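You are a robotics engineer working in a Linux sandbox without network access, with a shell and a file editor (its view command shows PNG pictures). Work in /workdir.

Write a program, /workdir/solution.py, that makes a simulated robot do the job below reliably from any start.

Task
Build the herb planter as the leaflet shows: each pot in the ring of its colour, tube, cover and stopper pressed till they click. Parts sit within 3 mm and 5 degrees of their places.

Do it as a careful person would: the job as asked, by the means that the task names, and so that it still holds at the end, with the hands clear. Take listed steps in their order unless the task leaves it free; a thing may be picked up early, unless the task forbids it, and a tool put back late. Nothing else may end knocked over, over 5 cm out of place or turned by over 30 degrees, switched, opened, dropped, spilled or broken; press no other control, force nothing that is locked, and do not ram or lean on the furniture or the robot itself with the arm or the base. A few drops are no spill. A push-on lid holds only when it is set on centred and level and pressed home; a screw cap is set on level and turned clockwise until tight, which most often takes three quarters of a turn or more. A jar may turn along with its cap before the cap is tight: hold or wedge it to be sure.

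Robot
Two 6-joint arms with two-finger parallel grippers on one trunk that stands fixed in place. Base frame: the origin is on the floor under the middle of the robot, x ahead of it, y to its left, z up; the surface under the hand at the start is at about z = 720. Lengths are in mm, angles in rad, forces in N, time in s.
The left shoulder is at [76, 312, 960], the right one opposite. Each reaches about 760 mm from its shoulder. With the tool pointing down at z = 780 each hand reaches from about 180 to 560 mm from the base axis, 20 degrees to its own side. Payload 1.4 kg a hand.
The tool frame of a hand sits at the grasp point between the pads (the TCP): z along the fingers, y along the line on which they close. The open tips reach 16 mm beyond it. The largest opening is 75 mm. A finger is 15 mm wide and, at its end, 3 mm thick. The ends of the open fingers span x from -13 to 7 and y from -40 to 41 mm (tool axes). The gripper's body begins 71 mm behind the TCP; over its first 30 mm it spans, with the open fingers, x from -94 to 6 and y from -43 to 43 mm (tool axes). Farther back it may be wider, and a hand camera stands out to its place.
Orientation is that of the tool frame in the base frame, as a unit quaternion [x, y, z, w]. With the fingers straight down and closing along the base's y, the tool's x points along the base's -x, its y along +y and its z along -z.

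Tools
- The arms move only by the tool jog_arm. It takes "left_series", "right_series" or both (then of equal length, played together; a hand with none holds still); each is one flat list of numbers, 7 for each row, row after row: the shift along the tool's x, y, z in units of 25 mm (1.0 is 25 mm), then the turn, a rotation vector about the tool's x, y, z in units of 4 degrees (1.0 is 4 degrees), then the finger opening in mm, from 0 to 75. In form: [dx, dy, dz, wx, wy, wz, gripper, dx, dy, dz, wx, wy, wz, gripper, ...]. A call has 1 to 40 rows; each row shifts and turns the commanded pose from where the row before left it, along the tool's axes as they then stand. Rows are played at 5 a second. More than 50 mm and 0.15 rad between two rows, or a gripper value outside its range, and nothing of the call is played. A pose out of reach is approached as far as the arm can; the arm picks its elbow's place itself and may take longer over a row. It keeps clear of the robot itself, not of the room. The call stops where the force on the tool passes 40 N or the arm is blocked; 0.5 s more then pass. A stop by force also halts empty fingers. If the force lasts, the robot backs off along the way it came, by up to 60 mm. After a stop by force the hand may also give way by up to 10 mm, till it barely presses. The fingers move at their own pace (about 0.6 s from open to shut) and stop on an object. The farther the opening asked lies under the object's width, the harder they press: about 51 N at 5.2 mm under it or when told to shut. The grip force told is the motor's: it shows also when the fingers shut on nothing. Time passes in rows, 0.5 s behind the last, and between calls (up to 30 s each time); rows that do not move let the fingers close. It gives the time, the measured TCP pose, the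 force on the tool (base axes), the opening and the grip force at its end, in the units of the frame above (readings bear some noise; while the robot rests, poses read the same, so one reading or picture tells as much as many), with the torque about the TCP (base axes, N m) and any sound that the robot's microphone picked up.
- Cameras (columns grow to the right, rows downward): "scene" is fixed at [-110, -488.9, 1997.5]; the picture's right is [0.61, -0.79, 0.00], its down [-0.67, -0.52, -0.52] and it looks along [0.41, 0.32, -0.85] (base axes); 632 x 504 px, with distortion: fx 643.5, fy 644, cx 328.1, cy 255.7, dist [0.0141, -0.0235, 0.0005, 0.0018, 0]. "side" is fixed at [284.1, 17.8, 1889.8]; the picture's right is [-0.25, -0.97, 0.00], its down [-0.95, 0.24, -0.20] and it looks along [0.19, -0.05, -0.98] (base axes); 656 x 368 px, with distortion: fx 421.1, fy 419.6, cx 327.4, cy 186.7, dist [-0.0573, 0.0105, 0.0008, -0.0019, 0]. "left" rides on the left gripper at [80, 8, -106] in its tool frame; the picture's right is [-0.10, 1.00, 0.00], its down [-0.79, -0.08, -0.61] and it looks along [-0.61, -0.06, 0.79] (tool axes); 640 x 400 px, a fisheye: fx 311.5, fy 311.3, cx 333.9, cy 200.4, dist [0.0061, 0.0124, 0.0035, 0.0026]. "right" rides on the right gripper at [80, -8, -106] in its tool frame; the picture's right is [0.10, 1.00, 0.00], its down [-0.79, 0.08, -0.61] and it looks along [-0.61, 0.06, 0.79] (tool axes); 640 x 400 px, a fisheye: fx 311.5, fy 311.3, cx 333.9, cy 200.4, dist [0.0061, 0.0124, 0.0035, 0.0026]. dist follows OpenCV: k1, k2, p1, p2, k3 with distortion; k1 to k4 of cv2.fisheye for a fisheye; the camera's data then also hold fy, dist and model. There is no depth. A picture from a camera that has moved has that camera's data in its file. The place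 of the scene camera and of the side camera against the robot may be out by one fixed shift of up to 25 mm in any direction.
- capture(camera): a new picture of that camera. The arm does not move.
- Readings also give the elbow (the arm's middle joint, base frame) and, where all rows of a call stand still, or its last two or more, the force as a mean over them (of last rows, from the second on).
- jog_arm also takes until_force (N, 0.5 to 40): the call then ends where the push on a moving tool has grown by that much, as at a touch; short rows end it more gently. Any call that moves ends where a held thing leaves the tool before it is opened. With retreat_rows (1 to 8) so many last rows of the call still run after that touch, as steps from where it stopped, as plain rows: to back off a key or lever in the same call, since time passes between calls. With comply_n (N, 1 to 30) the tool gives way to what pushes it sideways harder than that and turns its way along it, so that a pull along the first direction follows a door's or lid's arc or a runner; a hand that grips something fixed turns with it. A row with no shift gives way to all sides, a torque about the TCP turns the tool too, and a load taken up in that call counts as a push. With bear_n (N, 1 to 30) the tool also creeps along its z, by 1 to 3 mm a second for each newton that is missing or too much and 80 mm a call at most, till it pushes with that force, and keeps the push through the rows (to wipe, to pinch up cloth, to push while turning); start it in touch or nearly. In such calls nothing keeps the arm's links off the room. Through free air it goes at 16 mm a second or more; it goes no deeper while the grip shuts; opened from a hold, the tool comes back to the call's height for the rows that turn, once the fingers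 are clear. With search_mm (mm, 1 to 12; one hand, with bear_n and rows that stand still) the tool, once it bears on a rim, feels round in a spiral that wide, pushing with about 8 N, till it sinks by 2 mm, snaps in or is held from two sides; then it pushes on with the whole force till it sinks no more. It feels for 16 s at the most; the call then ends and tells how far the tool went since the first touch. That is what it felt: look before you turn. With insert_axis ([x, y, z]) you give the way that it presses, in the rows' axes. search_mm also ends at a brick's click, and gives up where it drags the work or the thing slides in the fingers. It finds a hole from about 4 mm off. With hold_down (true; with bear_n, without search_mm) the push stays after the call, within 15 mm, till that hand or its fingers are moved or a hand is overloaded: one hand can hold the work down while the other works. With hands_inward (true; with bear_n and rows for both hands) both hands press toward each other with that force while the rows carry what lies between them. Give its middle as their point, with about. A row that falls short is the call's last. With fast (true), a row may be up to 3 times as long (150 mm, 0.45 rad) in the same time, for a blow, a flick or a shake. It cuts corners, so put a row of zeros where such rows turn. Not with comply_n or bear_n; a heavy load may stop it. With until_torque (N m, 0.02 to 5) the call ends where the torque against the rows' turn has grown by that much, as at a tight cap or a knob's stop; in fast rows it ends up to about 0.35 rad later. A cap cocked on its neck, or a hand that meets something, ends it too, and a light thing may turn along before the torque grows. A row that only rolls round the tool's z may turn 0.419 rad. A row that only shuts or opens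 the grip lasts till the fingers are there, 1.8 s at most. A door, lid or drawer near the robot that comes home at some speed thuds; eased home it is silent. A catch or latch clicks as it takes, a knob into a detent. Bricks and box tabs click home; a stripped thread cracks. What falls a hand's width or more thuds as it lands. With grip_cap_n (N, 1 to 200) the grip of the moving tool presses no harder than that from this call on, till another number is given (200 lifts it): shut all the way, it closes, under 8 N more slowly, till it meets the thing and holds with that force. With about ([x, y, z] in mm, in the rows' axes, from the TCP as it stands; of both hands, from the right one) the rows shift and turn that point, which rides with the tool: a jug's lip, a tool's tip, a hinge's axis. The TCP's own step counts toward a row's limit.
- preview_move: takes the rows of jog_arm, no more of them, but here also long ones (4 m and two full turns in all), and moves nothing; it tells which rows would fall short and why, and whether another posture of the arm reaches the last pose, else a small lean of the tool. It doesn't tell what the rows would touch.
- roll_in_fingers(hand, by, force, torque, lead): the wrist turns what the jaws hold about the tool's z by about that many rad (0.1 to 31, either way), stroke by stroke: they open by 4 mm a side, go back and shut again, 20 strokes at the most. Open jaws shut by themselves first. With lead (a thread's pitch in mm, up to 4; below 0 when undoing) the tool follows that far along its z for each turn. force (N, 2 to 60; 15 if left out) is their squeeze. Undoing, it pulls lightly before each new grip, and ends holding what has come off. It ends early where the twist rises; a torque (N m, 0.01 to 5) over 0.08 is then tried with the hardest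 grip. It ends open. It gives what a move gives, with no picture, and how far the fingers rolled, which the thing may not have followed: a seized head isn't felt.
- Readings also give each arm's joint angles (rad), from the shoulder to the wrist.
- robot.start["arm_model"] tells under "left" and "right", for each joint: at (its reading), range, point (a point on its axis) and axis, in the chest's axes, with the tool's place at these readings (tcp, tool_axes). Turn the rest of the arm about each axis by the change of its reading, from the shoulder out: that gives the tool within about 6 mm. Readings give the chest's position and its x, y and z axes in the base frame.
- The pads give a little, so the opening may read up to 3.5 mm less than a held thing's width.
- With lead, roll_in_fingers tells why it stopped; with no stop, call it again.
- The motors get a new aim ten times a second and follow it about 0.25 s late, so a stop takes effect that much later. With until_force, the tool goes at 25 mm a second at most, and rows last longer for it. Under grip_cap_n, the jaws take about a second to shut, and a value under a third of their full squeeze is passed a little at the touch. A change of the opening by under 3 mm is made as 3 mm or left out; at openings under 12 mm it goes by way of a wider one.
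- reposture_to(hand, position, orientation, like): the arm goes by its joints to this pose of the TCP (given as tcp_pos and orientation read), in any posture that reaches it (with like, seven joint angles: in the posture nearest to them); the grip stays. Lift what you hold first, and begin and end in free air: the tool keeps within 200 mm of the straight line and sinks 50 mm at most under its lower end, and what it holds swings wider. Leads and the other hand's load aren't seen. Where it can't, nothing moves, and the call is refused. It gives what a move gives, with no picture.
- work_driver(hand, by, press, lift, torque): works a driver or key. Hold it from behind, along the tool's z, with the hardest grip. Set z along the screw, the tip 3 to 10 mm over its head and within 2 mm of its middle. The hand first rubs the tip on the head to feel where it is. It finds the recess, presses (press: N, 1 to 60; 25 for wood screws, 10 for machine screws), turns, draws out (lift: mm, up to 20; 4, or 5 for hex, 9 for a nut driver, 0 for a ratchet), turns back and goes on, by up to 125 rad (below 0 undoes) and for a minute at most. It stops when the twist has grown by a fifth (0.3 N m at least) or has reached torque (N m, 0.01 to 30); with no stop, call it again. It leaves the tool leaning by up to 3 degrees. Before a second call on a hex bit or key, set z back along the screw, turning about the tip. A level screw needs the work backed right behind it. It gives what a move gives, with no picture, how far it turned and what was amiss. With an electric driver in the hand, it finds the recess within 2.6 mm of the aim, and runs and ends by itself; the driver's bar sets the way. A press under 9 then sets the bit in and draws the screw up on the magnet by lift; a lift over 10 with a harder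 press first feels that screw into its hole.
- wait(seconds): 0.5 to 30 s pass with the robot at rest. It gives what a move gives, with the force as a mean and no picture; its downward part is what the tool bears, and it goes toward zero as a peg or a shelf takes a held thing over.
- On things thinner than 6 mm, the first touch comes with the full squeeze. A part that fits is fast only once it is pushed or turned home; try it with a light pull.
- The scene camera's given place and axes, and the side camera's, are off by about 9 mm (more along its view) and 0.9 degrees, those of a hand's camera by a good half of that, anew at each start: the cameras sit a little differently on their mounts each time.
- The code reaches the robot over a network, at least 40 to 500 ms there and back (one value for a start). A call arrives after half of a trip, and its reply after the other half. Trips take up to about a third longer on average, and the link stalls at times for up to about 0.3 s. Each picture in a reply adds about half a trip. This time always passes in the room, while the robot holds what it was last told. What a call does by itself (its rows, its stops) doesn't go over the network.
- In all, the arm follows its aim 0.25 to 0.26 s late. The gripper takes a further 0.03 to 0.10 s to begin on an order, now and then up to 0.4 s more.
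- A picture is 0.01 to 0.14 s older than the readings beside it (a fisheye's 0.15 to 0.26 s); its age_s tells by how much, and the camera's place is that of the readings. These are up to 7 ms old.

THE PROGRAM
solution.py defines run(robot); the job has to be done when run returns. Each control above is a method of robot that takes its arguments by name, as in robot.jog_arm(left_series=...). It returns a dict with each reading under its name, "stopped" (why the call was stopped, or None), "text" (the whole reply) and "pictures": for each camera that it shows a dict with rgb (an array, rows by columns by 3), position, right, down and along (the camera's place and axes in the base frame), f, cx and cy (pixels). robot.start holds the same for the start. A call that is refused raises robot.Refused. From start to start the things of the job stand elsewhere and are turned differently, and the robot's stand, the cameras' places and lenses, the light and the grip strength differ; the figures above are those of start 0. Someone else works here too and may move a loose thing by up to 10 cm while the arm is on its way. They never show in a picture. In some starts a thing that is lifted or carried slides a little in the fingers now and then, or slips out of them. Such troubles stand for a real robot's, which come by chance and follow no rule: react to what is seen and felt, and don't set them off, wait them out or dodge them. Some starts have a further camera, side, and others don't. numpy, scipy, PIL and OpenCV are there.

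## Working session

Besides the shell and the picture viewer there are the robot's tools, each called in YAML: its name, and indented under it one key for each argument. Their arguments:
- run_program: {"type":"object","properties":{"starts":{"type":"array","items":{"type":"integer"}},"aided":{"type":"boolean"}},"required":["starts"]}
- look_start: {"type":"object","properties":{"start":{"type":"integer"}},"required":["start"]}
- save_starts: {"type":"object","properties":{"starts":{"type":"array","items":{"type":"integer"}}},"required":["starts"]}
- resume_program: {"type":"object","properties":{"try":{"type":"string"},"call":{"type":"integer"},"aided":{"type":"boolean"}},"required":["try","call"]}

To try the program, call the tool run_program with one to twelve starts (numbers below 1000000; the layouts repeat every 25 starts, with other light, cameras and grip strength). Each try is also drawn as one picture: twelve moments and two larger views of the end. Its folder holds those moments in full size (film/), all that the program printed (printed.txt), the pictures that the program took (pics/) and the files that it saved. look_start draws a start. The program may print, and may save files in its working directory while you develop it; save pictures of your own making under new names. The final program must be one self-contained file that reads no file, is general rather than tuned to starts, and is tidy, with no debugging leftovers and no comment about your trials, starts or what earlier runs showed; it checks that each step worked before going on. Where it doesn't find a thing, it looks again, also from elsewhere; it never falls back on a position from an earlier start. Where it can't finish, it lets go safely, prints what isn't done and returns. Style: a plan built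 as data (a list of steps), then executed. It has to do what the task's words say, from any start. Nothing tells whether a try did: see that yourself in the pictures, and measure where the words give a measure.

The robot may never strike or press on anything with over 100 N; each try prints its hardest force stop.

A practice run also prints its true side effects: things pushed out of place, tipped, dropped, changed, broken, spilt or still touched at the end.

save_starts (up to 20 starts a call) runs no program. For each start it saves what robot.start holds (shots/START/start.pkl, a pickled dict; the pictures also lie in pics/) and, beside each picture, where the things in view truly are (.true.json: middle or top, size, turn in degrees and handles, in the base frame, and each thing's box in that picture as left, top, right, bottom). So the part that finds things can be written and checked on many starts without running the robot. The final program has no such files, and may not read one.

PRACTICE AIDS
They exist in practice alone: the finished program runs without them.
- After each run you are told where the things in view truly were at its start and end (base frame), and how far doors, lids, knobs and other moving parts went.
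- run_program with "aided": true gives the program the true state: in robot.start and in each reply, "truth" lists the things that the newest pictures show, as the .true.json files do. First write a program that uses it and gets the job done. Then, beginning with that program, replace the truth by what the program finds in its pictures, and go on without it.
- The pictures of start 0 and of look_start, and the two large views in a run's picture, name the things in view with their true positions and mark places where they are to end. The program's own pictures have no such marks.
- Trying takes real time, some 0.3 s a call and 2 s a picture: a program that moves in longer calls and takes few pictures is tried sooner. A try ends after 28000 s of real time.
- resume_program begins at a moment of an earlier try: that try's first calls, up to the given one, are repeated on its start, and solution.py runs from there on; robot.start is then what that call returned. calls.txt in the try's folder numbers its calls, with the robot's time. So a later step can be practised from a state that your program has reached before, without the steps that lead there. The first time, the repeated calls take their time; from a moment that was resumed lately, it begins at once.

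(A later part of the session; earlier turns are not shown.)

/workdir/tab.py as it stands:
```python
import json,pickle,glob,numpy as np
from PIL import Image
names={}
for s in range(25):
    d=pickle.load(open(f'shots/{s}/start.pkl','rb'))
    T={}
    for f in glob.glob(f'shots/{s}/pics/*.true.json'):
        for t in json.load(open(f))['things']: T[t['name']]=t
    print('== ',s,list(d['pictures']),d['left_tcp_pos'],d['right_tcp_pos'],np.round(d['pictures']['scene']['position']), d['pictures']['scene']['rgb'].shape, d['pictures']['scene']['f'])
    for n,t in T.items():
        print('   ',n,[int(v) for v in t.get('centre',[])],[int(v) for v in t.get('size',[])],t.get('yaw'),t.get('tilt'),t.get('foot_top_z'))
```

View /workdir/v/scenes0.jpg

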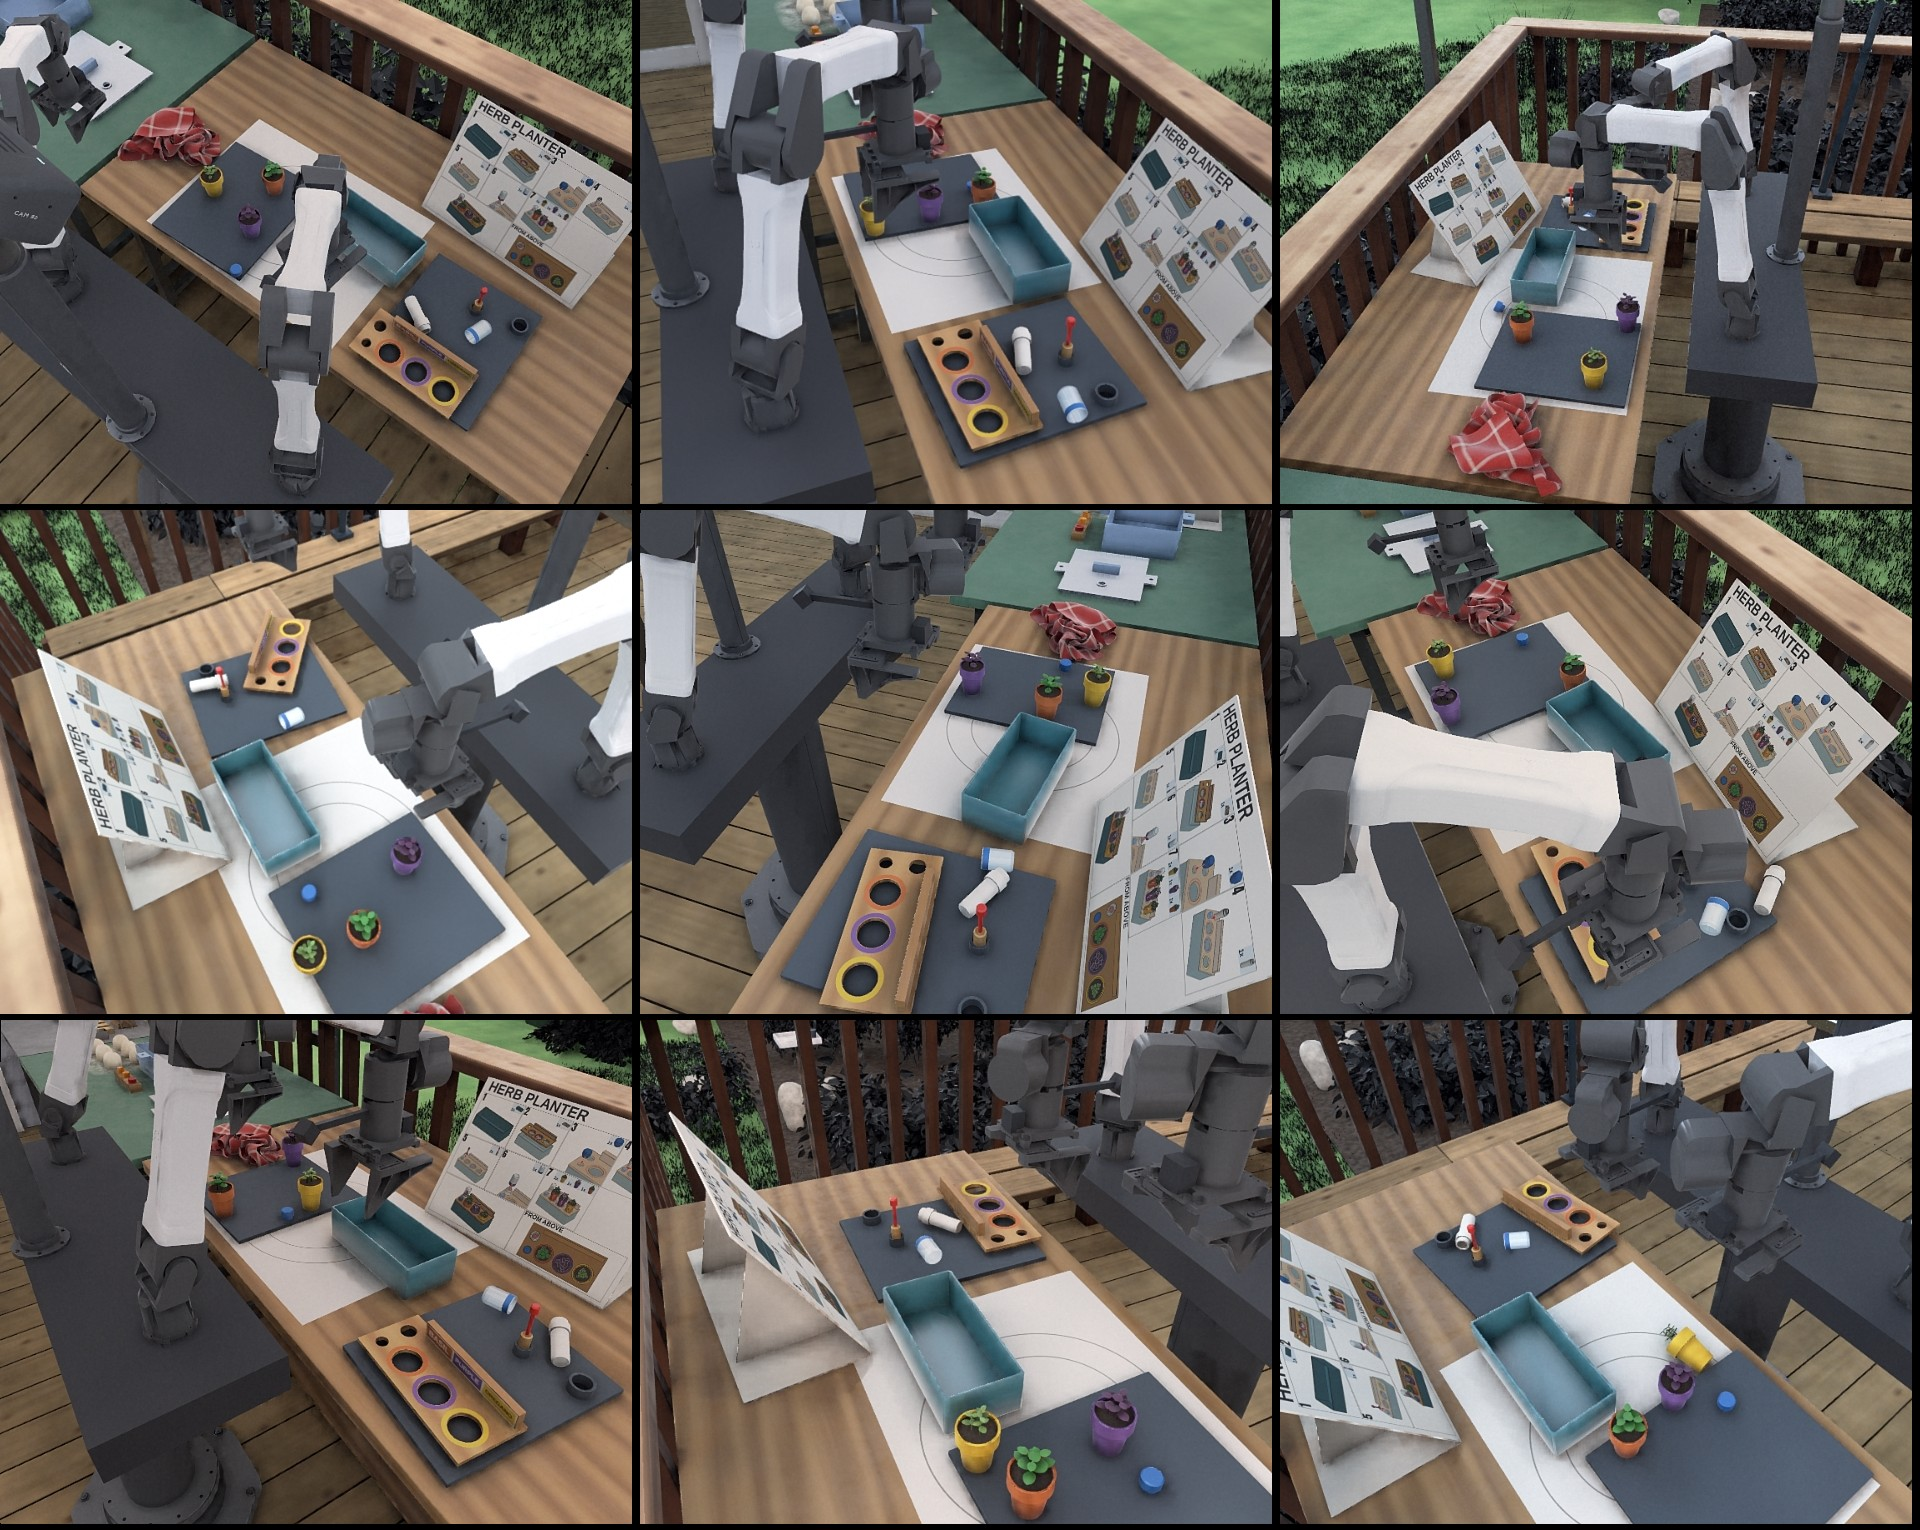

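```bash
cd /workdir; python3 tab.py | tail -n +206 | grep -v "towel\|board" | cut -c1-110 | sed 's/\[250, 116, 70\]//; s/\[54, 54, 9.\]//; s/\[250, 116, 43\]//;s/\[17, 17, 98\]//; s/\[32, 30, 86\]//; s/\[34, 34, 49\]//; s/\[27, 27, 23\]//; s/\.0//g' ; python3 -c "
import pickle,cv2,numpy as np
d=pickle.load(open('shots/6/start.pkl','rb'))
a=d['pictures']['scene']['rgb'][40:300,410:632,::-1]
cv2.imwrite('v/a.png',cv2.resize(a,None,fx=4,fy=4,interpolation=cv2.INTER_CUBIC))
"
```

```text
    purple basil pot [596, 332, 777]  175 0 [730, 823]
    oregano pot [332, 289, 776]  53 0 [730, 822]
    level float [513, -311, 779]  -93 0 [730, 828]
    gauge tube [554, -364, 745]  -142 88 [728, 761]
    gauge cover [548, -251, 747]  -32 90 [730, 764]
    filler stopper [453, 348, 741]  100 0 [730, 753]
==  17 ['scene', 'right', 'left', 'side'] [346.5, 192.7, 973.5] [323.3, -80.8, 954] [ 314. -769. 1374.] (504
    teal planter [600, -52, 755]  -88 0 [720, 790]
    planter deck [362, -249, 749]  92 5 [718, 780]
    basil pot [498, 133, 778]  86 0 [730, 825]
    purple basil pot [410, 130, 777]  127 0 [730, 823]
    oregano pot [604, 300, 776]  108 0 [730, 822]
    level float [571, -346, 779]  -85 0 [730, 828]
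    gauge tube [509, -273, 745]  -4 88 [728, 761]
    gauge cover [508, -381, 747]  -5 90 [730, 764]
    filler stopper [457, 265, 741]  -123 0 [730, 753]
==  18 ['scene', 'right', 'left', 'side'] [330.2, 219.3, 952.4] [289.9, -421.9, 974.9] [1097.   96. 1452.] (50
    teal planter [546, -13, 755]  -90 0 [720, 790]
    planter deck [341, -218, 751]  -84 0 [730, 773]
    basil pot [406, 285, 778]  -14 0 [730, 825]
    purple basil pot [372, 175, 777]  -104 0 [730, 823]
    oregano pot [404, 372, 776]  -18 0 [730, 822]
    level float [535, -300, 779]  -90 0 [730, 828]
    gauge tube [433, -404, 745]  120 88 [728, 761]
    gauge cover [465, -263, 747]  151 90 [730, 764]
    filler stopper [588, 322, 741]  -114 0 [730, 753]
==  19 ['scene', 'right', 'left', 'side'] [354.2, 248.7, 952.9] [347.9, -492.5, 955.5] [-717.  727. 1751.] (50
    teal planter [538, -57, 755]  -92 0 [720, 790]
    planter deck [381, -407, 751]  99 0 [730, 773]
    basil pot [585, 331, 778]  -7 0 [730, 825]
    purple basil pot [444, 184, 777]  -86 0 [730, 823]
    oregano pot [558, 226, 776]  -167 0 [730, 822]
    level float [518, -351, 779]  -88 0 [730, 828]
    gauge tube [504, -444, 744]  179 87 [727, 762]
    gauge cover [579, -240, 747]  -76 90 [730, 764]
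    filler stopper [380, 352, 741]  117 0 [730, 753]
==  20 ['scene', 'right', 'left', 'side'] [348.4, 231.9, 953.1] [347.8, -493.5, 953.8] [ 963. -493. 1488.] (50
    teal planter [549, -16, 755]  -89 0 [720, 790]
    planter deck [385, -200, 751]  -98 0 [730, 773]
    basil pot [418, 74, 746]  -165 79 [701, 792]
    purple basil pot [357, 247, 777]  118 0 [730, 823]
    oregano pot [581, 179, 776]  69 0 [730, 822]
    level float [517, -331, 779]  -93 0 [730, 828]
    gauge tube [407, -367, 745]  56 88 [728, 761]
    gauge cover [573, -281, 747]  124 90 [730, 764]
    filler stopper [331, 382, 741]  3 0 [730, 753]
==  21 ['scene', 'right', 'left', 'side'] [238.3, 489.9, 1020.5] [281.6, -430.8, 983.2] [1045.  488. 1538.] (5
    teal planter [591, 34, 755]  -8 0 [720, 790]
    planter deck [469, -378, 751]  -94 0 [730, 773]
    basil pot [506, 262, 778]  139 0 [730, 825]
    purple basil pot [548, 176, 777]  77 0 [730, 823]
    oregano pot [391, 153, 776]  -43 0 [730, 822]
    level float [628, -399, 779]  -94 0 [730, 828]
    gauge tube [671, -372, 745]  -10 88 [728, 761]
    gauge cover [564, -343, 747]  45 90 [730, 764]
    filler stopper [415, 348, 741]  67 0 [730, 753]
==  22 ['scene', 'right', 'left', 'side'] [308.9, 246.3, 997.4] [363.6, -464, 951.4] [-226.  649. 2261.] (50
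    teal planter [562, -2, 755]  -89 0 [720, 790]
    planter deck [380, -307, 751]  -89 0 [730, 773]
    basil pot [507, 253, 778]  -180 0 [730, 825]
    purple basil pot [430, 175, 777]  -171 0 [730, 823]
    oregano pot [384, 280, 776]  88 0 [730, 822]
    level float [540, -315, 779]  -89 0 [730, 828]
    gauge tube [570, -178, 745]  112 88 [728, 761]
    gauge cover [476, -184, 747]  -4 90 [730, 764]
    filler stopper [571, 300, 741]  -180 0 [730, 753]
==  23 ['scene', 'right', 'left', 'side'] [311.7, 242.1, 952.6] [285.1, -427.4, 990.4] [ 833.  555. 1485.] (50
    teal planter [540, -3, 755]  -97 0 [720, 790]
    planter deck [381, -222, 751]  -179 0 [730, 773]
    basil pot [367, 343, 778]  102 0 [730, 825]
    purple basil pot [561, 381, 777]  -64 0 [730, 823]
    oregano pot [661, 322, 747]  89 79 [703, 790]
    level float [521, -311, 779]  -91 0 [730, 828]
    gauge tube [456, -363, 745]  85 88 [728, 761]
    gauge cover [566, -250, 747]  -5 90 [730, 764]
    filler stopper [494, 222, 741]  -152 0 [730, 753]
==  24 ['scene', 'right', 'left', 'side'] [352.1, 174.1, 954] [277.3, -437.8, 1010.9] [ 977.   88. 1538.] (5
    teal planter [545, 1, 755]  -84 0 [720, 790]
    planter deck [344, -239, 751]  -88 0 [730, 773]
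    basil pot [382, 165, 778]  -116 0 [730, 825]
    purple basil pot [300, 197, 777]  13 0 [730, 823]
    oregano pot [591, 270, 776]  -35 0 [730, 822]
    level float [525, -313, 779]  -95 0 [730, 828]
    gauge tube [547, -372, 745]  -131 88 [728, 761]
    gauge cover [580, -218, 747]  146 90 [730, 764]
    filler stopper [483, 274, 741]  6 0 [730, 753]
```

View /workdir/v/scenes1.jpg

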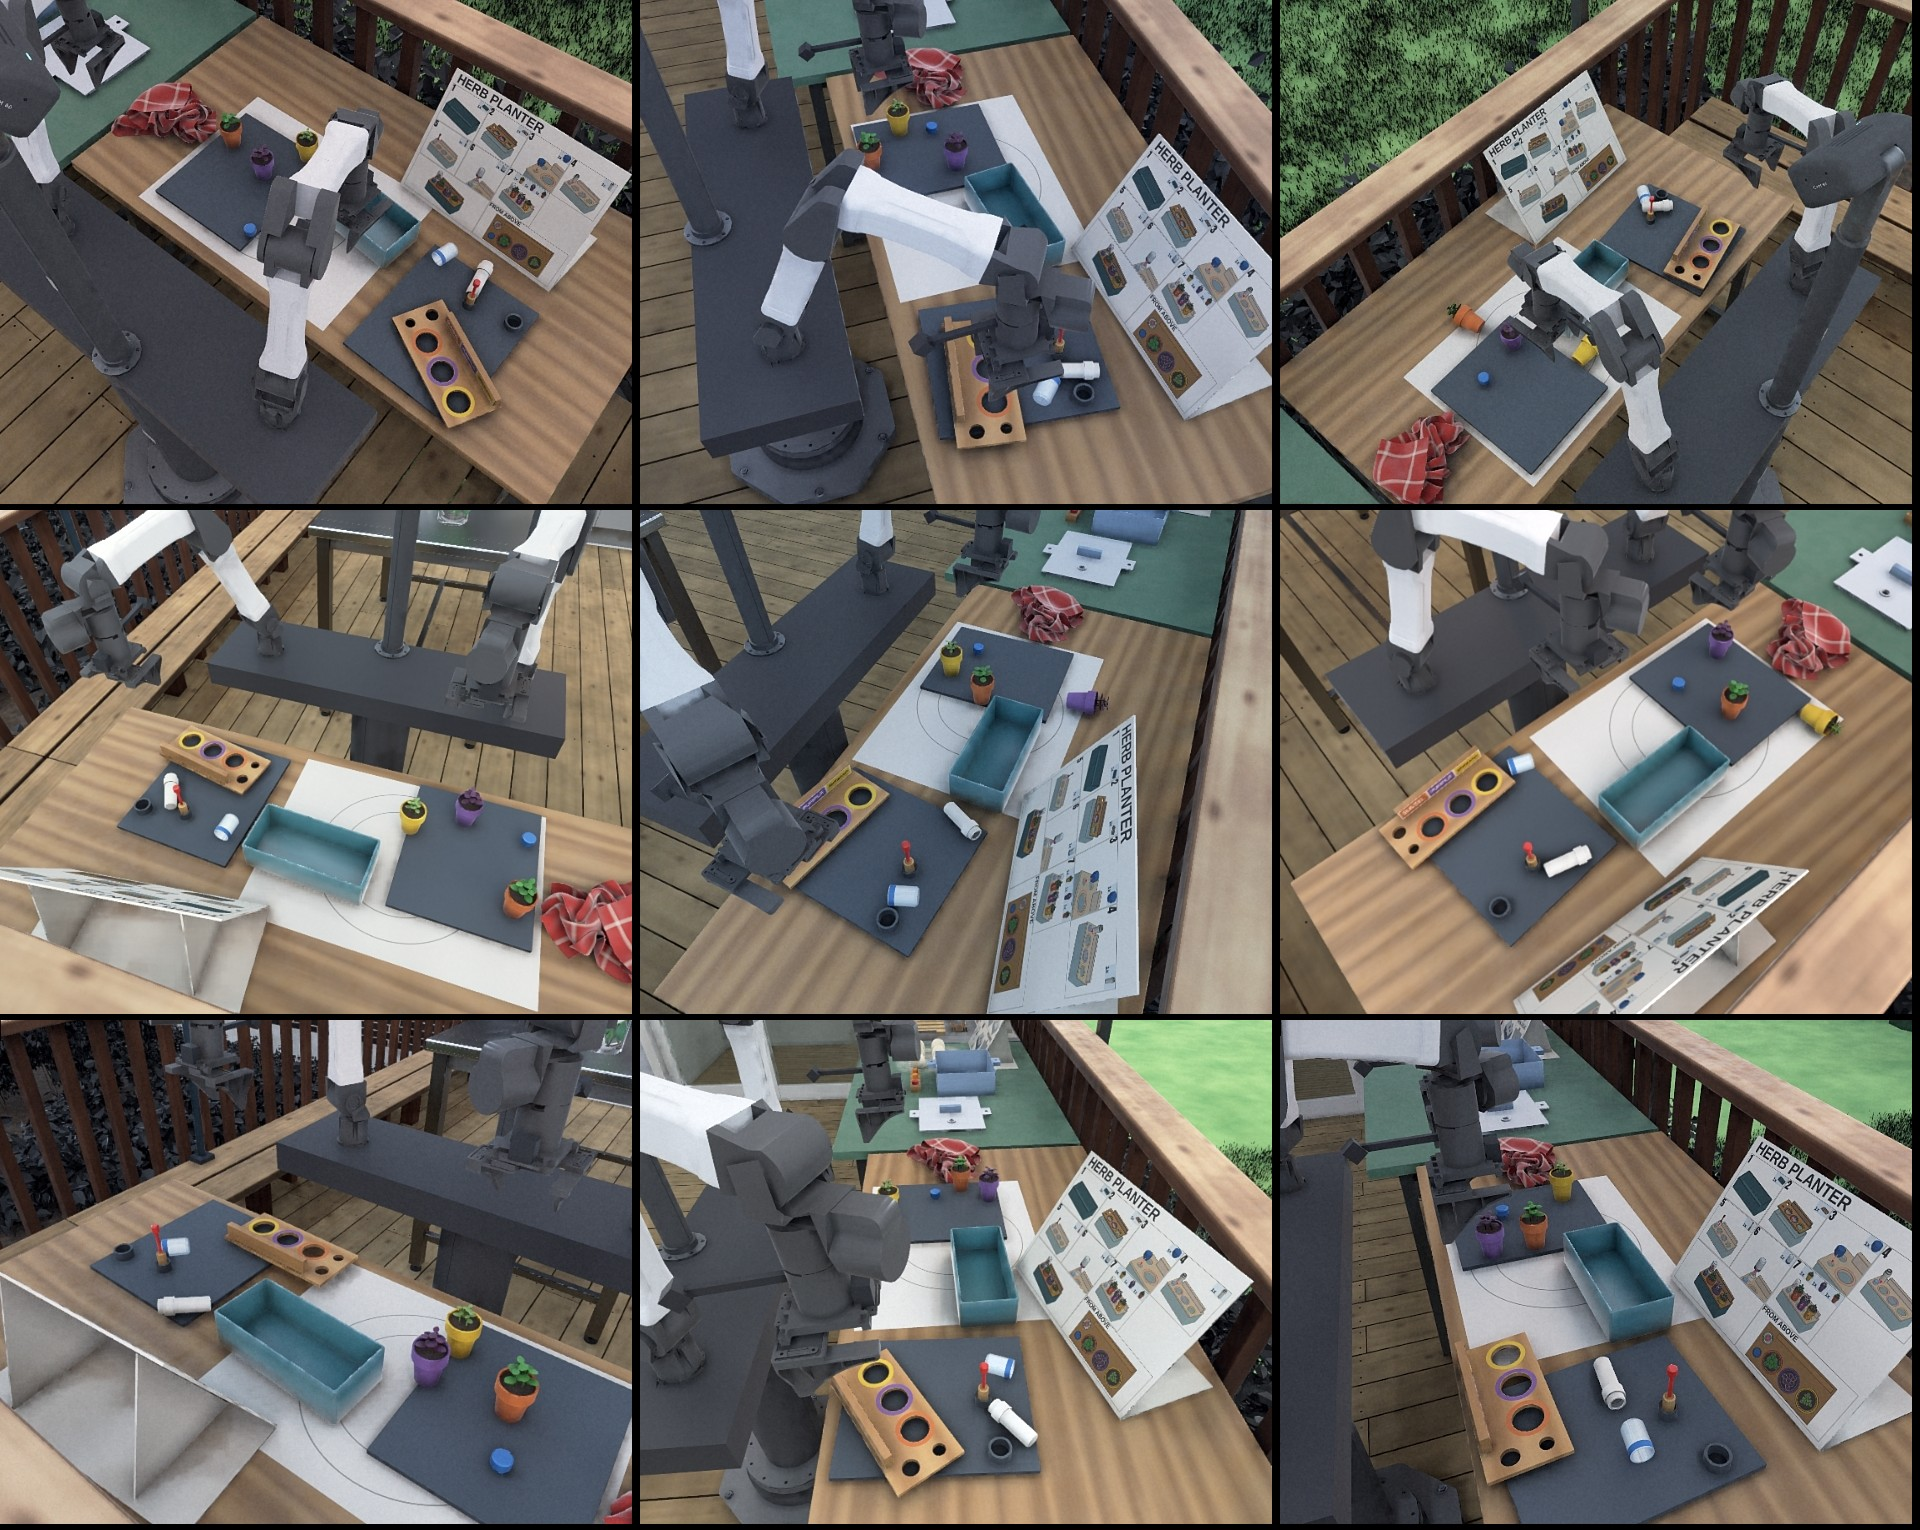

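View /workdir/v/a.png

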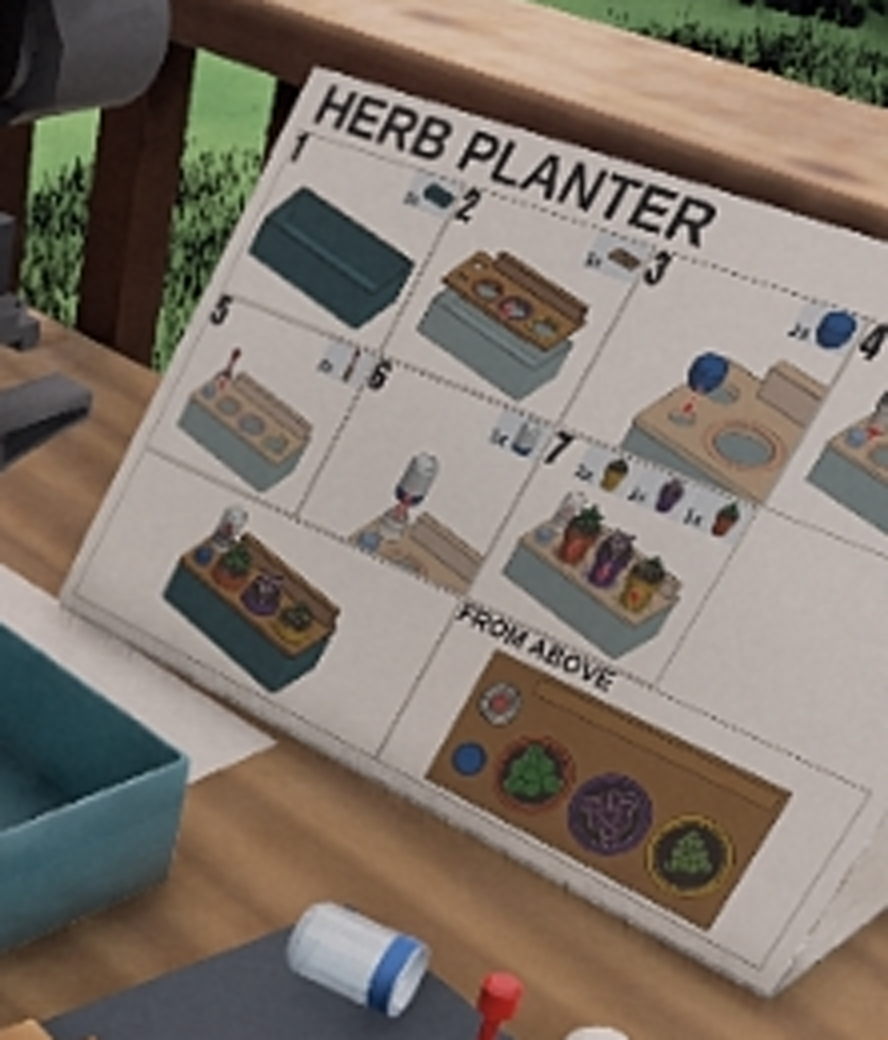

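```bash
cd /workdir; python3 -c "
import pickle,cv2,numpy as np
np.set_printoptions(precision=3,suppress=True,linewidth=200)
ims=[]
for s,c in [(1,'right'),(1,'left'),(5,'right'),(8,'left')]:
    d=pickle.load(open(f'shots/{s}/start.pkl','rb'))
    ims.append(d['pictures'][c]['rgb'][:,:,::-1])
cv2.imwrite('v/a.png',np.vstack([np.hstack(ims[:2]),np.hstack(ims[2:])]))
from scipy.spatial.transform import Rotation as R
for s in range(0,25,3):
    d=pickle.load(open(f'shots/{s}/start.pkl','rb'))
    for c in ['left','right']:
        p=d['pictures'][c]; Rt=R.from_quat(d[c+'_orientation']).as_matrix()
        print(s,c,Rt.T@(p['position']-np.array(d[c+'_tcp_pos'])),Rt.T@p['along'],Rt.T@p['right'],p['f'],p['fy'],p['cx'],p['cy'],p['dist'],p['rgb'].shape)
"

```

```text
0 left [  79.419    8.097 -106.35 ] [-0.61  -0.061  0.79 ] [-0.098  0.995  0.001] 311.5 311.3 333.9 200.4 [0.006 0.012 0.004 0.003] (400, 640, 3)
0 right [  80.187   -7.625 -106.204] [-0.609  0.06   0.791] [0.099 0.995 0.001] 311.5 311.3 333.9 200.4 [0.006 0.012 0.004 0.003] (400, 640, 3)
3 left [  79.907    7.557 -106.536] [-0.609 -0.06   0.791] [-0.098  0.995  0.   ] 311.5 311.3 333.9 200.4 [0.006 0.012 0.004 0.003] (400, 640, 3)
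3 right [  78.078   -8.073 -106.408] [-0.611  0.058  0.789] [0.096 0.995 0.001] 311.5 311.3 333.9 200.4 [0.006 0.012 0.004 0.003] (400, 640, 3)
6 left [  79.567    7.568 -106.483] [-0.609 -0.06   0.791] [-0.098  0.995 -0.   ] 311.5 311.3 333.9 200.4 [0.006 0.012 0.004 0.003] (400, 640, 3)
6 right [  78.295   -7.324 -106.452] [-0.609  0.061  0.791] [ 0.098  0.995 -0.002] 311.5 311.3 333.9 200.4 [0.006 0.012 0.004 0.003] (400, 640, 3)
9 left [  79.307    7.9   -106.612] [-0.609 -0.059  0.791] [-0.097  0.995 -0.   ] 311.5 311.3 333.9 200.4 [0.006 0.012 0.004 0.003] (400, 640, 3)
9 right [  80.929   -8.138 -106.533] [-0.61   0.059  0.791] [ 0.096  0.995 -0.   ] 311.5 311.3 333.9 200.4 [0.006 0.012 0.004 0.003] (400, 640, 3)
12 left [  79.681    7.18  -106.433] [-0.608 -0.058  0.792] [-0.096  0.995 -0.001] 311.5 311.3 333.9 200.4 [0.006 0.012 0.004 0.003] (400, 640, 3)
12 right [  78.7     -7.269 -106.193] [-0.609  0.059  0.791] [0.097 0.995 0.001] 311.5 311.3 333.9 200.4 [0.006 0.012 0.004 0.003] (400, 640, 3)
15 left [  79.231    8.076 -106.161] [-0.61  -0.061  0.79 ] [-0.1    0.995 -0.   ] 311.5 311.3 333.9 200.4 [0.006 0.012 0.004 0.003] (400, 640, 3)
15 right [  80.766   -8.158 -106.358] [-0.611  0.06   0.79 ] [0.098 0.995 0.001] 311.5 311.3 333.9 200.4 [0.006 0.012 0.004 0.003] (400, 640, 3)
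18 left [  78.797    8.13  -106.012] [-0.609 -0.06   0.791] [-0.098  0.995  0.   ] 311.5 311.3 333.9 200.4 [0.006 0.012 0.004 0.003] (400, 640, 3)
18 right [  80.781   -8.186 -106.672] [-0.608  0.062  0.791] [ 0.099  0.995 -0.001] 311.5 311.3 333.9 200.4 [0.006 0.012 0.004 0.003] (400, 640, 3)
21 left [  79.084    7.683 -106.372] [-0.608 -0.057  0.792] [-0.095  0.996 -0.002] 311.5 311.3 333.9 200.4 [0.006 0.012 0.004 0.003] (400, 640, 3)
21 right [  80.825   -7.641 -106.137] [-0.609  0.061  0.791] [ 0.098  0.995 -0.002] 311.5 311.3 333.9 200.4 [0.006 0.012 0.004 0.003] (400, 640, 3)
24 left [  79.079    8.26  -106.231] [-0.609 -0.06   0.791] [-0.097  0.995  0.   ] 311.5 311.3 333.9 200.4 [0.006 0.012 0.004 0.003] (400, 640, 3)
24 right [  80.522   -8.053 -106.426] [-0.609  0.06   0.791] [0.098 0.995 0.   ] 311.5 311.3 333.9 200.4 [0.006 0.012 0.004 0.003] (400, 640, 3)
```

View /workdir/v/a.png

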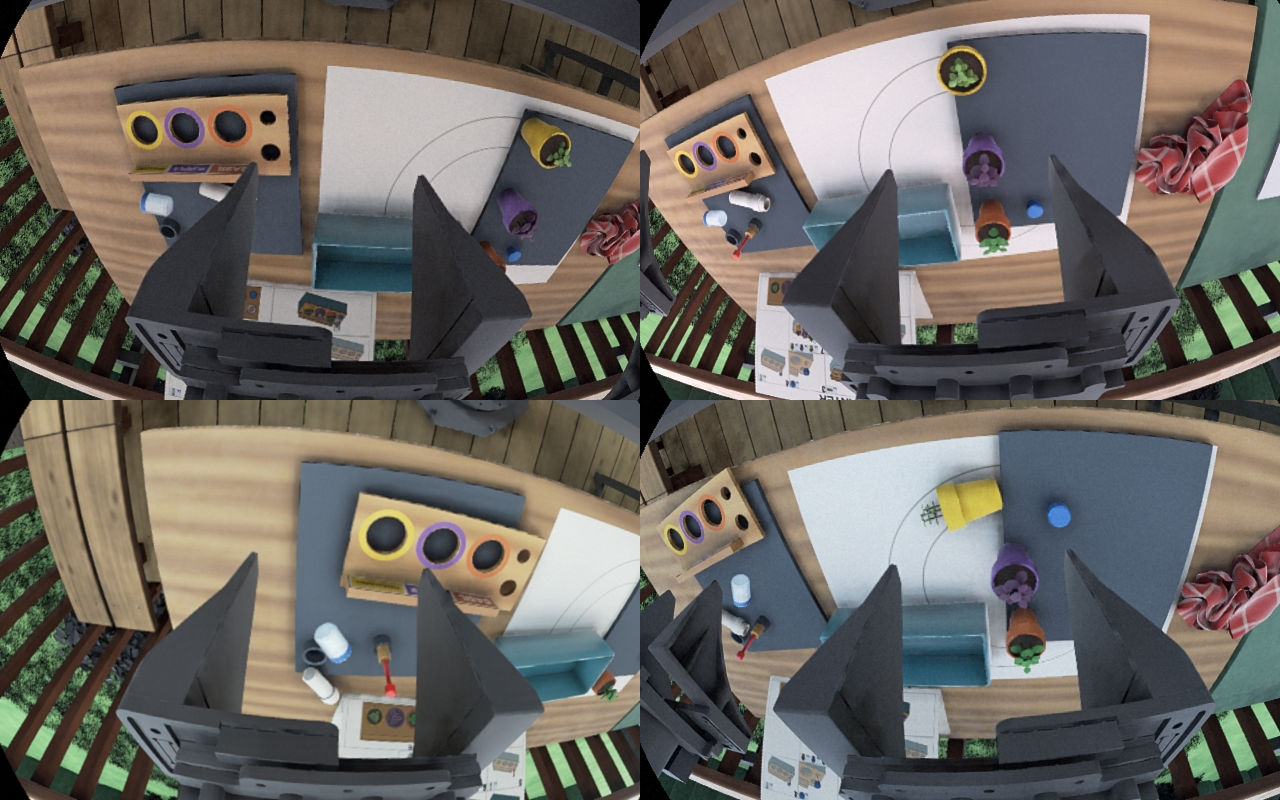

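```bash
cd /workdir; cat > k0.py <<'E'
import pickle,numpy as np
from scipy.spatial.transform import Rotation as R
np.set_printoptions(precision=3,suppress=True,linewidth=200)
def T_axis(p,a,t):
    Rm=R.from_rotvec(np.array(a)*t).as_matrix(); T=np.eye(4); T[:3,:3]=Rm; T[:3,3]=p-Rm@p; return T
for s in [0,1,5]:
  d=pickle.load(open(f'shots/{s}/start.pkl','rb'))
  for h in ['left','right']:
    m=d['arm_model'][h]; at=np.array(m['at']); P=np.array(m['point']); A=np.array(m['axis'])
    q=np.array([0,0,0,np.pi/2,np.pi/2,np.pi/2,0])
    T=np.eye(4); print(s,h)
    for i in range(7):
        if i==2: continue
        print('  ',T[:3,:3]@P[i]+T[:3,3],T[:3,:3]@A[i])
        T=T@T_axis(P[i],A[i]/np.linalg.norm(A[i]),q[i]-at[i])
    print('  tcp',T[:3,:3]@np.array(m['tcp'])+T[:3,3],(T[:3,:3]@np.array(m['tool_axes']).T).T.ravel())
E
python3 k0.py
```

```text
0 left
   [ 60.  300.  -40.9] [ 0.  0. -1.]
   [ 79.99  299.991   0.   ] [0. 1. 0.]
   [ 80.049 299.961 264.018] [0. 1. 0.]
   [325.045 299.98  323.948] [0. 1. 0.]
   [364.584 300.008 249.98 ] [ 1. -0. -0.]
   [325.    299.999 214.639] [ 0. -0.  1.]
  tcp [281.03  300.034  83.718] [-1. -0.  0. -0.  1.  0. -0.  0. -1.]
0 right
   [  60.  -300.   -40.9] [0. 0. 1.]
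   [  80.032 -299.98     0.   ] [0. 1. 0.]
   [  80.024 -299.952  264.007] [0. 1. 0.]
   [ 325.007 -299.973  324.034] [ 0.  1. -0.]
   [ 364.496 -299.969  249.999] [-1.  0. -0.]
   [ 325.006 -300.032  214.731] [-0. -0. -1.]
  tcp [ 281.027 -300.013   83.719] [-1.  0. -0.  0.  1. -0. -0. -0. -1.]
1 left
   [ 60.  300.  -40.9] [ 0.  0. -1.]
   [ 80.024 300.002   0.   ] [0. 1. 0.]
   [ 79.982 299.955 264.019] [0. 1. 0.]
   [325.029 299.956 323.941] [0. 1. 0.]
   [364.513 300.017 249.954] [ 1. -0.  0.]
   [324.962 299.978 214.739] [0. 0. 1.]
  tcp [281.047 299.96   83.704] [-1.  0. -0.  0.  1. -0. -0. -0. -1.]
1 right
   [  60.  -300.   -40.9] [0. 0. 1.]
   [  80.012 -299.992    0.   ] [-0.  1.  0.]
   [  80.011 -299.991  264.031] [-0.  1.  0.]
   [ 324.964 -299.992  323.96 ] [-0.  1. -0.]
   [ 364.481 -300.044  249.971] [-1. -0. -0.]
   [ 324.956 -299.965  214.655] [-0.  0. -1.]
  tcp [ 280.987 -299.987   83.71 ] [-1.  0. -0. -0.  1.  0. -0.  0. -1.]
5 left
   [ 60.  300.  -40.9] [ 0.  0. -1.]
   [ 80.002 299.941   0.   ] [-0.  1.  0.]
   [ 80.029 299.991 264.023] [-0.  1. -0.]
   [324.981 300.021 324.003] [-0.  1.  0.]
   [364.461 300.    249.93 ] [ 1.  0. -0.]
   [325.    299.983 214.7  ] [ 0. -0.  1.]
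  tcp [281.01  300.057  83.685] [-1.  0.  0. -0.  1.  0. -0.  0. -1.]
5 right
   [  60.  -300.   -40.9] [0. 0. 1.]
   [  79.954 -299.967    0.   ] [0. 1. 0.]
   [  79.981 -300.012  264.016] [0. 1. 0.]
   [ 325.024 -300.001  323.976] [0. 1. 0.]
   [ 364.549 -299.977  249.988] [-1.  0.  0.]
   [ 325.046 -300.015  214.654] [-0.  0. -1.]
  tcp [ 281.039 -299.987   83.646] [-1.  0.  0.  0.  1.  0. -0.  0. -1.]
```

```bash
cd /workdir; cat > kin.py <<'E'
import numpy as np, cv2
from scipy.spatial.transform import Rotation
np.set_printoptions(precision=2,suppress=True,linewidth=200)
def rot(v): return cv2.Rodrigues(np.asarray(v,float).reshape(3))[0]
def rotvec(R): return Rotation.from_matrix(R).as_rotvec()
def Rx(a): return rot([a,0,0])
def Ry(a): return rot([0,a,0])
def Rz(a): return rot([0,0,a])
def pose(R=None,p=(0,0,0)):
    T=np.eye(4)
    if R is not None: T[:3,:3]=R
    T[:3,3]=p; return T
def inv(T): return pose(T[:3,:3].T,-T[:3,:3].T@T[:3,3])
def app(T,P): return np.asarray(P)@T[:3,:3].T+T[:3,3]
def unit(v): v=np.asarray(v,float); return v/np.linalg.norm(v,axis=-1,keepdims=True)
DOWN=np.diag([-1.,1,-1])
SIDE={'left':1,'right':-1}
LO=np.array([-2.58,-1.535,0.035-np.pi/2,-1.535-np.pi/2,-1.535,-2.059])
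HI=np.array([2.58,2.059,3.054-np.pi/2,1.535-np.pi/2,1.535,2.059])
# canonical joints: yaw(+z), shoulder(+y), elbow(+y, 0 at right angle), wrist pitch(+y), wrist yaw(+x), roll(+z)
def canon(h,q):
    s=SIDE[h]; q=np.asarray(q,float)
    return np.array([-s*q[0],q[1],q[3]-np.pi/2,q[4]-np.pi/2,s*(q[5]-np.pi/2),s*q[6]])
def uncanon(h,c):
    s=SIDE[h]
    return [-s*c[0],c[1],0.,c[2]+np.pi/2,c[3]+np.pi/2,s*c[4]+np.pi/2,s*c[5]]
def frames(h,c):
    T=pose(Rz(c[0]),[60,300*SIDE[h],960]); F=[T]
    for off,R in (((20,0,0),Ry(c[1])),((0,0,264),Ry(c[2])),((245,0,60),Ry(c[3])),((0,0,-74),Rx(c[4])),((0,0,0),Rz(c[5])),((-44,0,-166.3),DOWN)):
        T=T@pose(R,off); F.append(T)
    return F
def fk(h,c): return frames(h,c)[-1]
def ik(h,T):
    R=T[:3,:3]; W=T[:3,3]-166.3*R[:,2]-44*R[:,0]-[60,300*SIDE[h],960]
    a=np.arctan2(W[1],W[0]); Q=Rz(-a)@R@DOWN
    yaw=np.arcsin(np.clip(-Q[1,2],-1,1)); pitch=np.arctan2(Q[0,2],Q[2,2]); roll=np.arctan2(Q[1,0],Q[1,1])
    r=np.hypot(W[0],W[1])-20+74*np.sin(pitch); z=W[2]+74*np.cos(pitch)
    L1,L2=264,np.hypot(245,60); D=np.hypot(r,z)
    if D>L1+L2-1 or D<30: return None
    sh=np.arctan2(r,z)-np.arccos((L1*L1+D*D-L2*L2)/(2*L1*D))
    el=np.pi-np.arccos((L1*L1+L2*L2-D*D)/(2*L1*L2))-np.arctan2(245,60)
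    return np.array([a,sh,el,pitch-sh-el,yaw,roll])
def margin(c): return -9 if c is None else min((c-LO).min(),(HI-c).min())
E
cat > k1.py <<'E'
from kin import *
import pickle
for s in [0,1,5,7,9]:
  d=pickle.load(open(f'shots/{s}/start.pkl','rb'))
  for h in SIDE:
    c=canon(h,d[h+'_joint angles']); T=fk(h,c)
    print(T[:3,3]-d[h+'_tcp_pos'],np.degrees(rotvec(T[:3,:3].T@Rotation.from_quat(d[h+'_orientation']).as_matrix())),np.abs(ik(h,T)-c).max())
# pitch range (neg = pointing forward) in arm plane as function of radius and z
for z in (745,800,850,900,1000):
  for r in range(200,720,50):
    ok=[p for p in range(-100,100,5) if margin(ik('right',pose(Ry(-np.radians(p))@DOWN,[60+r,-300,z])))>0.03]
    print(f'z{z} r{r}:',(ok[0],ok[-1]) if ok else None,end='  ')
  print()
E
python3 k1.py
```

```text
[-0.18  0.02 -0.21] [ 0.01 -0.07 -0.11] 1.1102230246251565e-15
[0.16 0.12 0.07] [ 0.01 -0.03  0.12] 4.440892098500626e-16
[-0.04  0.17  0.07] [-0.12  0.05  0.06] 1.5543122344752192e-15
[0.07 0.61 0.15] [-0.04  0.06  0.  ] 2.220446049250313e-16
[ 0.01  0.21 -0.41] [ 0.01 -0.02  0.  ] 1.2212453270876722e-15
[-0.11  0.28 -0.04] [ 0.07 -0.09  0.01] 4.440892098500626e-16
[0.05 0.49 0.19] [ 0.13  0.01 -0.06] 2.220446049250313e-16
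[0.13 0.04 0.17] [-0.09  0.14  0.  ] 4.996003610813204e-16
[-0.26 -0.24 -0.12] [-0.   -0.08  0.  ] 4.440892098500626e-16
[-0.02  0.3  -0.21] [ 0.02 -0.08  0.  ] 1.3322676295501878e-15
z745 r200: (-60, 30)  z745 r250: (-50, 40)  z745 r300: (-40, 55)  z745 r350: (-30, 60)  z745 r400: (-20, 65)  z745 r450: (-5, 70)  z745 r500: (5, 75)  z745 r550: (15, 80)  z745 r600: (30, 90)  z745 r650: (40, 95)  z745 r700: (55, 95)  
z800 r200: (-55, 35)  z800 r250: (-45, 45)  z800 r300: (-35, 60)  z800 r350: (-25, 65)  z800 r400: (-15, 70)  z800 r450: (-5, 75)  z800 r500: (5, 80)  z800 r550: (20, 85)  z800 r600: (30, 90)  z800 r650: (40, 95)  z800 r700: (55, 95)  
z850 r200: (-50, 45)  z850 r250: (-40, 50)  z850 r300: (-30, 60)  z850 r350: (-20, 75)  z850 r400: (-10, 75)  z850 r450: (0, 80)  z850 r500: (10, 85)  z850 r550: (20, 90)  z850 r600: (30, 95)  z850 r650: (45, 95)  z850 r700: (55, 95)  
z900 r200: (-35, 60)  z900 r250: (-30, 60)  z900 r300: (-20, 70)  z900 r350: (-15, 80)  z900 r400: (-5, 85)  z900 r450: (0, 85)  z900 r500: (15, 90)  z900 r550: (25, 95)  z900 r600: (35, 95)  z900 r650: (45, 95)  z900 r700: (60, 95)  
z1000 r200: (-5, 75)  z1000 r250: (-5, 85)  z1000 r300: (0, 90)  z1000 r350: (5, 95)  z1000 r400: (10, 95)  z1000 r450: (15, 95)  z1000 r500: (25, 95)  z1000 r550: (35, 95)  z1000 r600: (45, 95)  z1000 r650: (55, 95)  z1000 r700: (65, 95)  
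```

```bash
cd /workdir; cat > dev.py <<'E'
import pickle
from kin import *
def tcp(r,h): return pose(Rotation.from_quat(r[h+'_orientation']).as_matrix(),r[h+'_tcp_pos'])
def tool(p,az,tilt): return pose(Rz(np.radians(az))@Ry(-np.radians(tilt))@DOWN,p)
def rows_between(A,B,g,step=40,turn=0.13):
    d=B[:3,3]-A[:3,3]; w=rotvec(A[:3,:3].T@B[:3,:3])
    n=int(max(1,np.ceil(np.linalg.norm(d)/step),np.ceil(np.linalg.norm(w)/turn)))
    out=[]
    for i in range(n):
        R=A[:3,:3]@rot(w*i/n)
        out+=list(R.T@d/n/25)+list(np.degrees(w)/n/4)+[g]
    return [float(v) for v in out]
class Bot:
    def __init__(s,robot):
        s.r=robot; s.last=robot.start; s.cmd={h:tcp(s.last,h) for h in SIDE}; s.g={h:75 for h in SIDE}; s.log=[('start',None,robot.start)]
    def rec(s,tag,r):
        s.last=r; s.log.append((tag,{h:s.cmd[h].copy() for h in SIDE},r)); return r
    def go(s,h,T,tag='go',still=0,step=40,**k):
        rows=rows_between(s.cmd[h],T,s.g[h],step)+[0,0,0,0,0,0,s.g[h]]*still
        r=s.r.jog_arm(**{h+'_series':rows},**k); s.cmd[h]=T.copy(); s.rec(tag,r)
        M=tcp(r,h)
        print(tag,h,'t',r['time_s'],'err',M[:3,3]-T[:3,3],np.degrees(rotvec(M[:3,:3]@T[:3,:3].T)),'F',r[h+'_force'],'w',r[h+'_gripper_width'],r['stopped'],list(r.get('pictures',{})),'m%.2f'%margin(ik(h,T)))
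        return r
    def cap(s,c,tag='cap'): return s.rec(tag,s.r.capture(camera=c))
    def save(s): pickle.dump(s.log,open('log.pkl','wb'))
E
cat > solution.py <<'E'
import sys; sys.path.insert(0,'/workdir')
from dev import *
import time,os
def run(robot):
    b=Bot(robot); print(os.getcwd(),[a for a in dir(robot) if a[0]!='_'])
    try:
        t=time.time()
        r=b.go('right',tool([400,-240,900],0,0)); print(r['text']); print(list(r)); print(time.time()-t)
        for i in range(3): b.go('right',b.cmd['right'],still=1)
        t=time.time(); r=b.cap('right'); print(r['text'],list(r),time.time()-t)
        print(robot.wait(seconds=1)['text'])
        print(robot.preview_move(right_series=rows_between(b.cmd['right'],tool([600,-240,900],0,0),75))['text'])
    finally: b.save()
E
```

```text
(no output)
```

run_program:
  starts: [1]
  aided: true

```text
start 1: the program ran to its end; ended at 7 s after 7 calls; force stops 0; side effects: none; picture: runs/004_start1/film.png
truly, at the start (base frame, mm): teal planter middle [565.0, 50.0, 755.0], turned -90.0 degrees; planter deck middle [371.0, -239.0, 751.0], turned -88.0 degrees; basil pot middle [564.0, 235.0, 778.0], turned 58.0 degrees; purple basil pot middle [444.0, 236.0, 777.0], turned -131.0 degrees; oregano pot middle [319.0, 229.0, 776.0], turned 70.0 degrees; level float middle [532.0, -242.0, 779.0], turned -88.0 degrees; gauge tube middle [467.0, -208.0, 745.0], turned 160.0 degrees; gauge cover middle [493.0, -340.0, 747.0], turned -100.0 degrees; filler stopper middle [566.0, 305.0, 741.0], turned -83.0 degrees; herb pot board middle [457.0, 341.0, 725.0], turned -92.0 degrees; planter parts board middle [451.0, -236.0, 734.0], turned -88.0 degrees
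truly, at the end (base frame, mm): teal planter middle [565.0, 50.0, 755.0], turned -90.0 degrees; planter deck middle [371.0, -239.0, 751.0], turned -88.0 degrees; basil pot middle [564.0, 235.0, 778.0], turned 58.0 degrees; purple basil pot middle [444.0, 236.0, 777.0], turned -131.0 degrees; oregano pot middle [319.0, 229.0, 776.0], turned 70.0 degrees; level float middle [532.0, -242.0, 779.0], turned -88.0 degrees; gauge tube middle [467.0, -208.0, 745.0], turned 160.0 degrees; gauge cover middle [493.0, -340.0, 747.0], turned -100.0 degrees; filler stopper middle [566.0, 305.0, 741.0], turned -83.0 degrees; planter parts board middle [451.0, -236.0, 734.0], turned -88.0 degrees; herb pot board middle [457.0, 341.0, 725.0], turned -92.0 degrees; planter leaflet middle [797.0, -157.0, 853.0], turned -93.0 degrees
 0.5, -0.2]
left_torque: [0.01, -0.04, 0.0]
left_gripper_width: 75.0
left_grip_force: 0.1
left_joint angles: [0.206, 0.138, 0.0, 1.511, 1.487, 1.58, 0.199]
left_elbow: [115.1, 288.0, 1221.0]
right_tcp_pos: [391.3, -240.3, 902.7]
right_orientation: [0.015, 1.0, -0.007, -0.009]
right_force: [-2.2, -0.9, -1.0]
right_torque: [0.03, 0.07, -0.07]
right_gripper_width: 75.0
right_grip_force: 0.0
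right_joint angles: [0.159, 0.464, 0.0, 1.562, 1.134, 1.581, 0.188]
right_elbow: [195.8, -278.1, 1195.8]
right joints allow a turn about the tool's z of: [1.92, -2.269]
chest position: [-0.0, 0.1, 960.0]
chest axes: [[1.0, 0.0, 0.0], [0.0, 1.0, 0.0], [0.0, 0.0, 1.0]]
['stopped', 'text', 'time_s', 'left_tcp_pos', 'left_orientation', 'left_force', 'left_torque', 'left_gripper_width', 'left_grip_force', 'left_joint angles', 'left_elbow', 'right_tcp_pos', 'right_orientation', 'right_force', 'right_torque', 'right_gripper_width', 'right_grip_force', 'right_joint angles', 'right_elbow', "right joints allow a turn about the tool's z of", 'chest position', 'chest axes', 'truth', 'pictures']
1.02508544921875
go right t 3.0 err [-6.7 -2.4  2.6] [-0.69  0.69 -0.69] F [-3.0, -1.0, 0.0] w 75.0 None [] m0.42
go right t 4.1 err [-6.6 -2.4  2.6] [-0.69  0.57 -0.69] F [-3.3, -0.3, 0.0] w 75.0 None [] m0.42
go right t 5.1 err [-6.4 -2.3  2.7] [-0.69  0.57 -0.69] F [-3.9, 0.1, -0.2] w 75.0 None [] m0.42
taken ['stopped', 'text', 'taken', 'truth', 'pictures'] 0.9672913551330566
time_s: 7.0
left_tcp_pos: [316.4, 238.8, 1021.5]
left_orientation: [0.004, 1.0, 0.004, 0.003]
left_force: [-0.7, -0.3, 0.1]
left_mean force: [-0.09, 0.01, -0.13]
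left_torque: [0.02, 0.0, 0.0]
left_gripper_width: 75.0
left_grip_force: 0.1
left_joint angles: [0.206, 0.138, 0.0, 1.511, 1.487, 1.58, 0.199]
left_elbow: [115.1, 288.0, 1221.0]
right_tcp_pos: [393.8, -242.3, 902.7]
right_orientation: [0.006, 1.0, -0.006, -0.005]
right_force: [-3.2, -0.2, -1.3]
right_mean force: [-3.31, -0.44, -0.46]
right_torque: [-0.07, -0.03, -0.02]
right_gripper_width: 75.0
right_grip_force: 0.0
right_joint angles: [0.154, 0.464, 0.0, 1.559, 1.129, 1.581, 0.166]
right_elbow: [196.9, -279.2, 1196.1]
chest position: [-0.0, 0.1, 960.0]
chest axes: [[1.0, 0.0, 0.0], [0.0, 1.0, 0.0], [0.0, 0.0, 1.0]]
right hand would fall short: row 3, 4, 5 (row 3: joint 4 at its end (1 is at the shoulder); short by 9.0 mm and 0.0 rad; no clear posture reaches the last pose from here; it does with the tool turned by [0.367, -0.367, 0.0] rad about the base axes)
```

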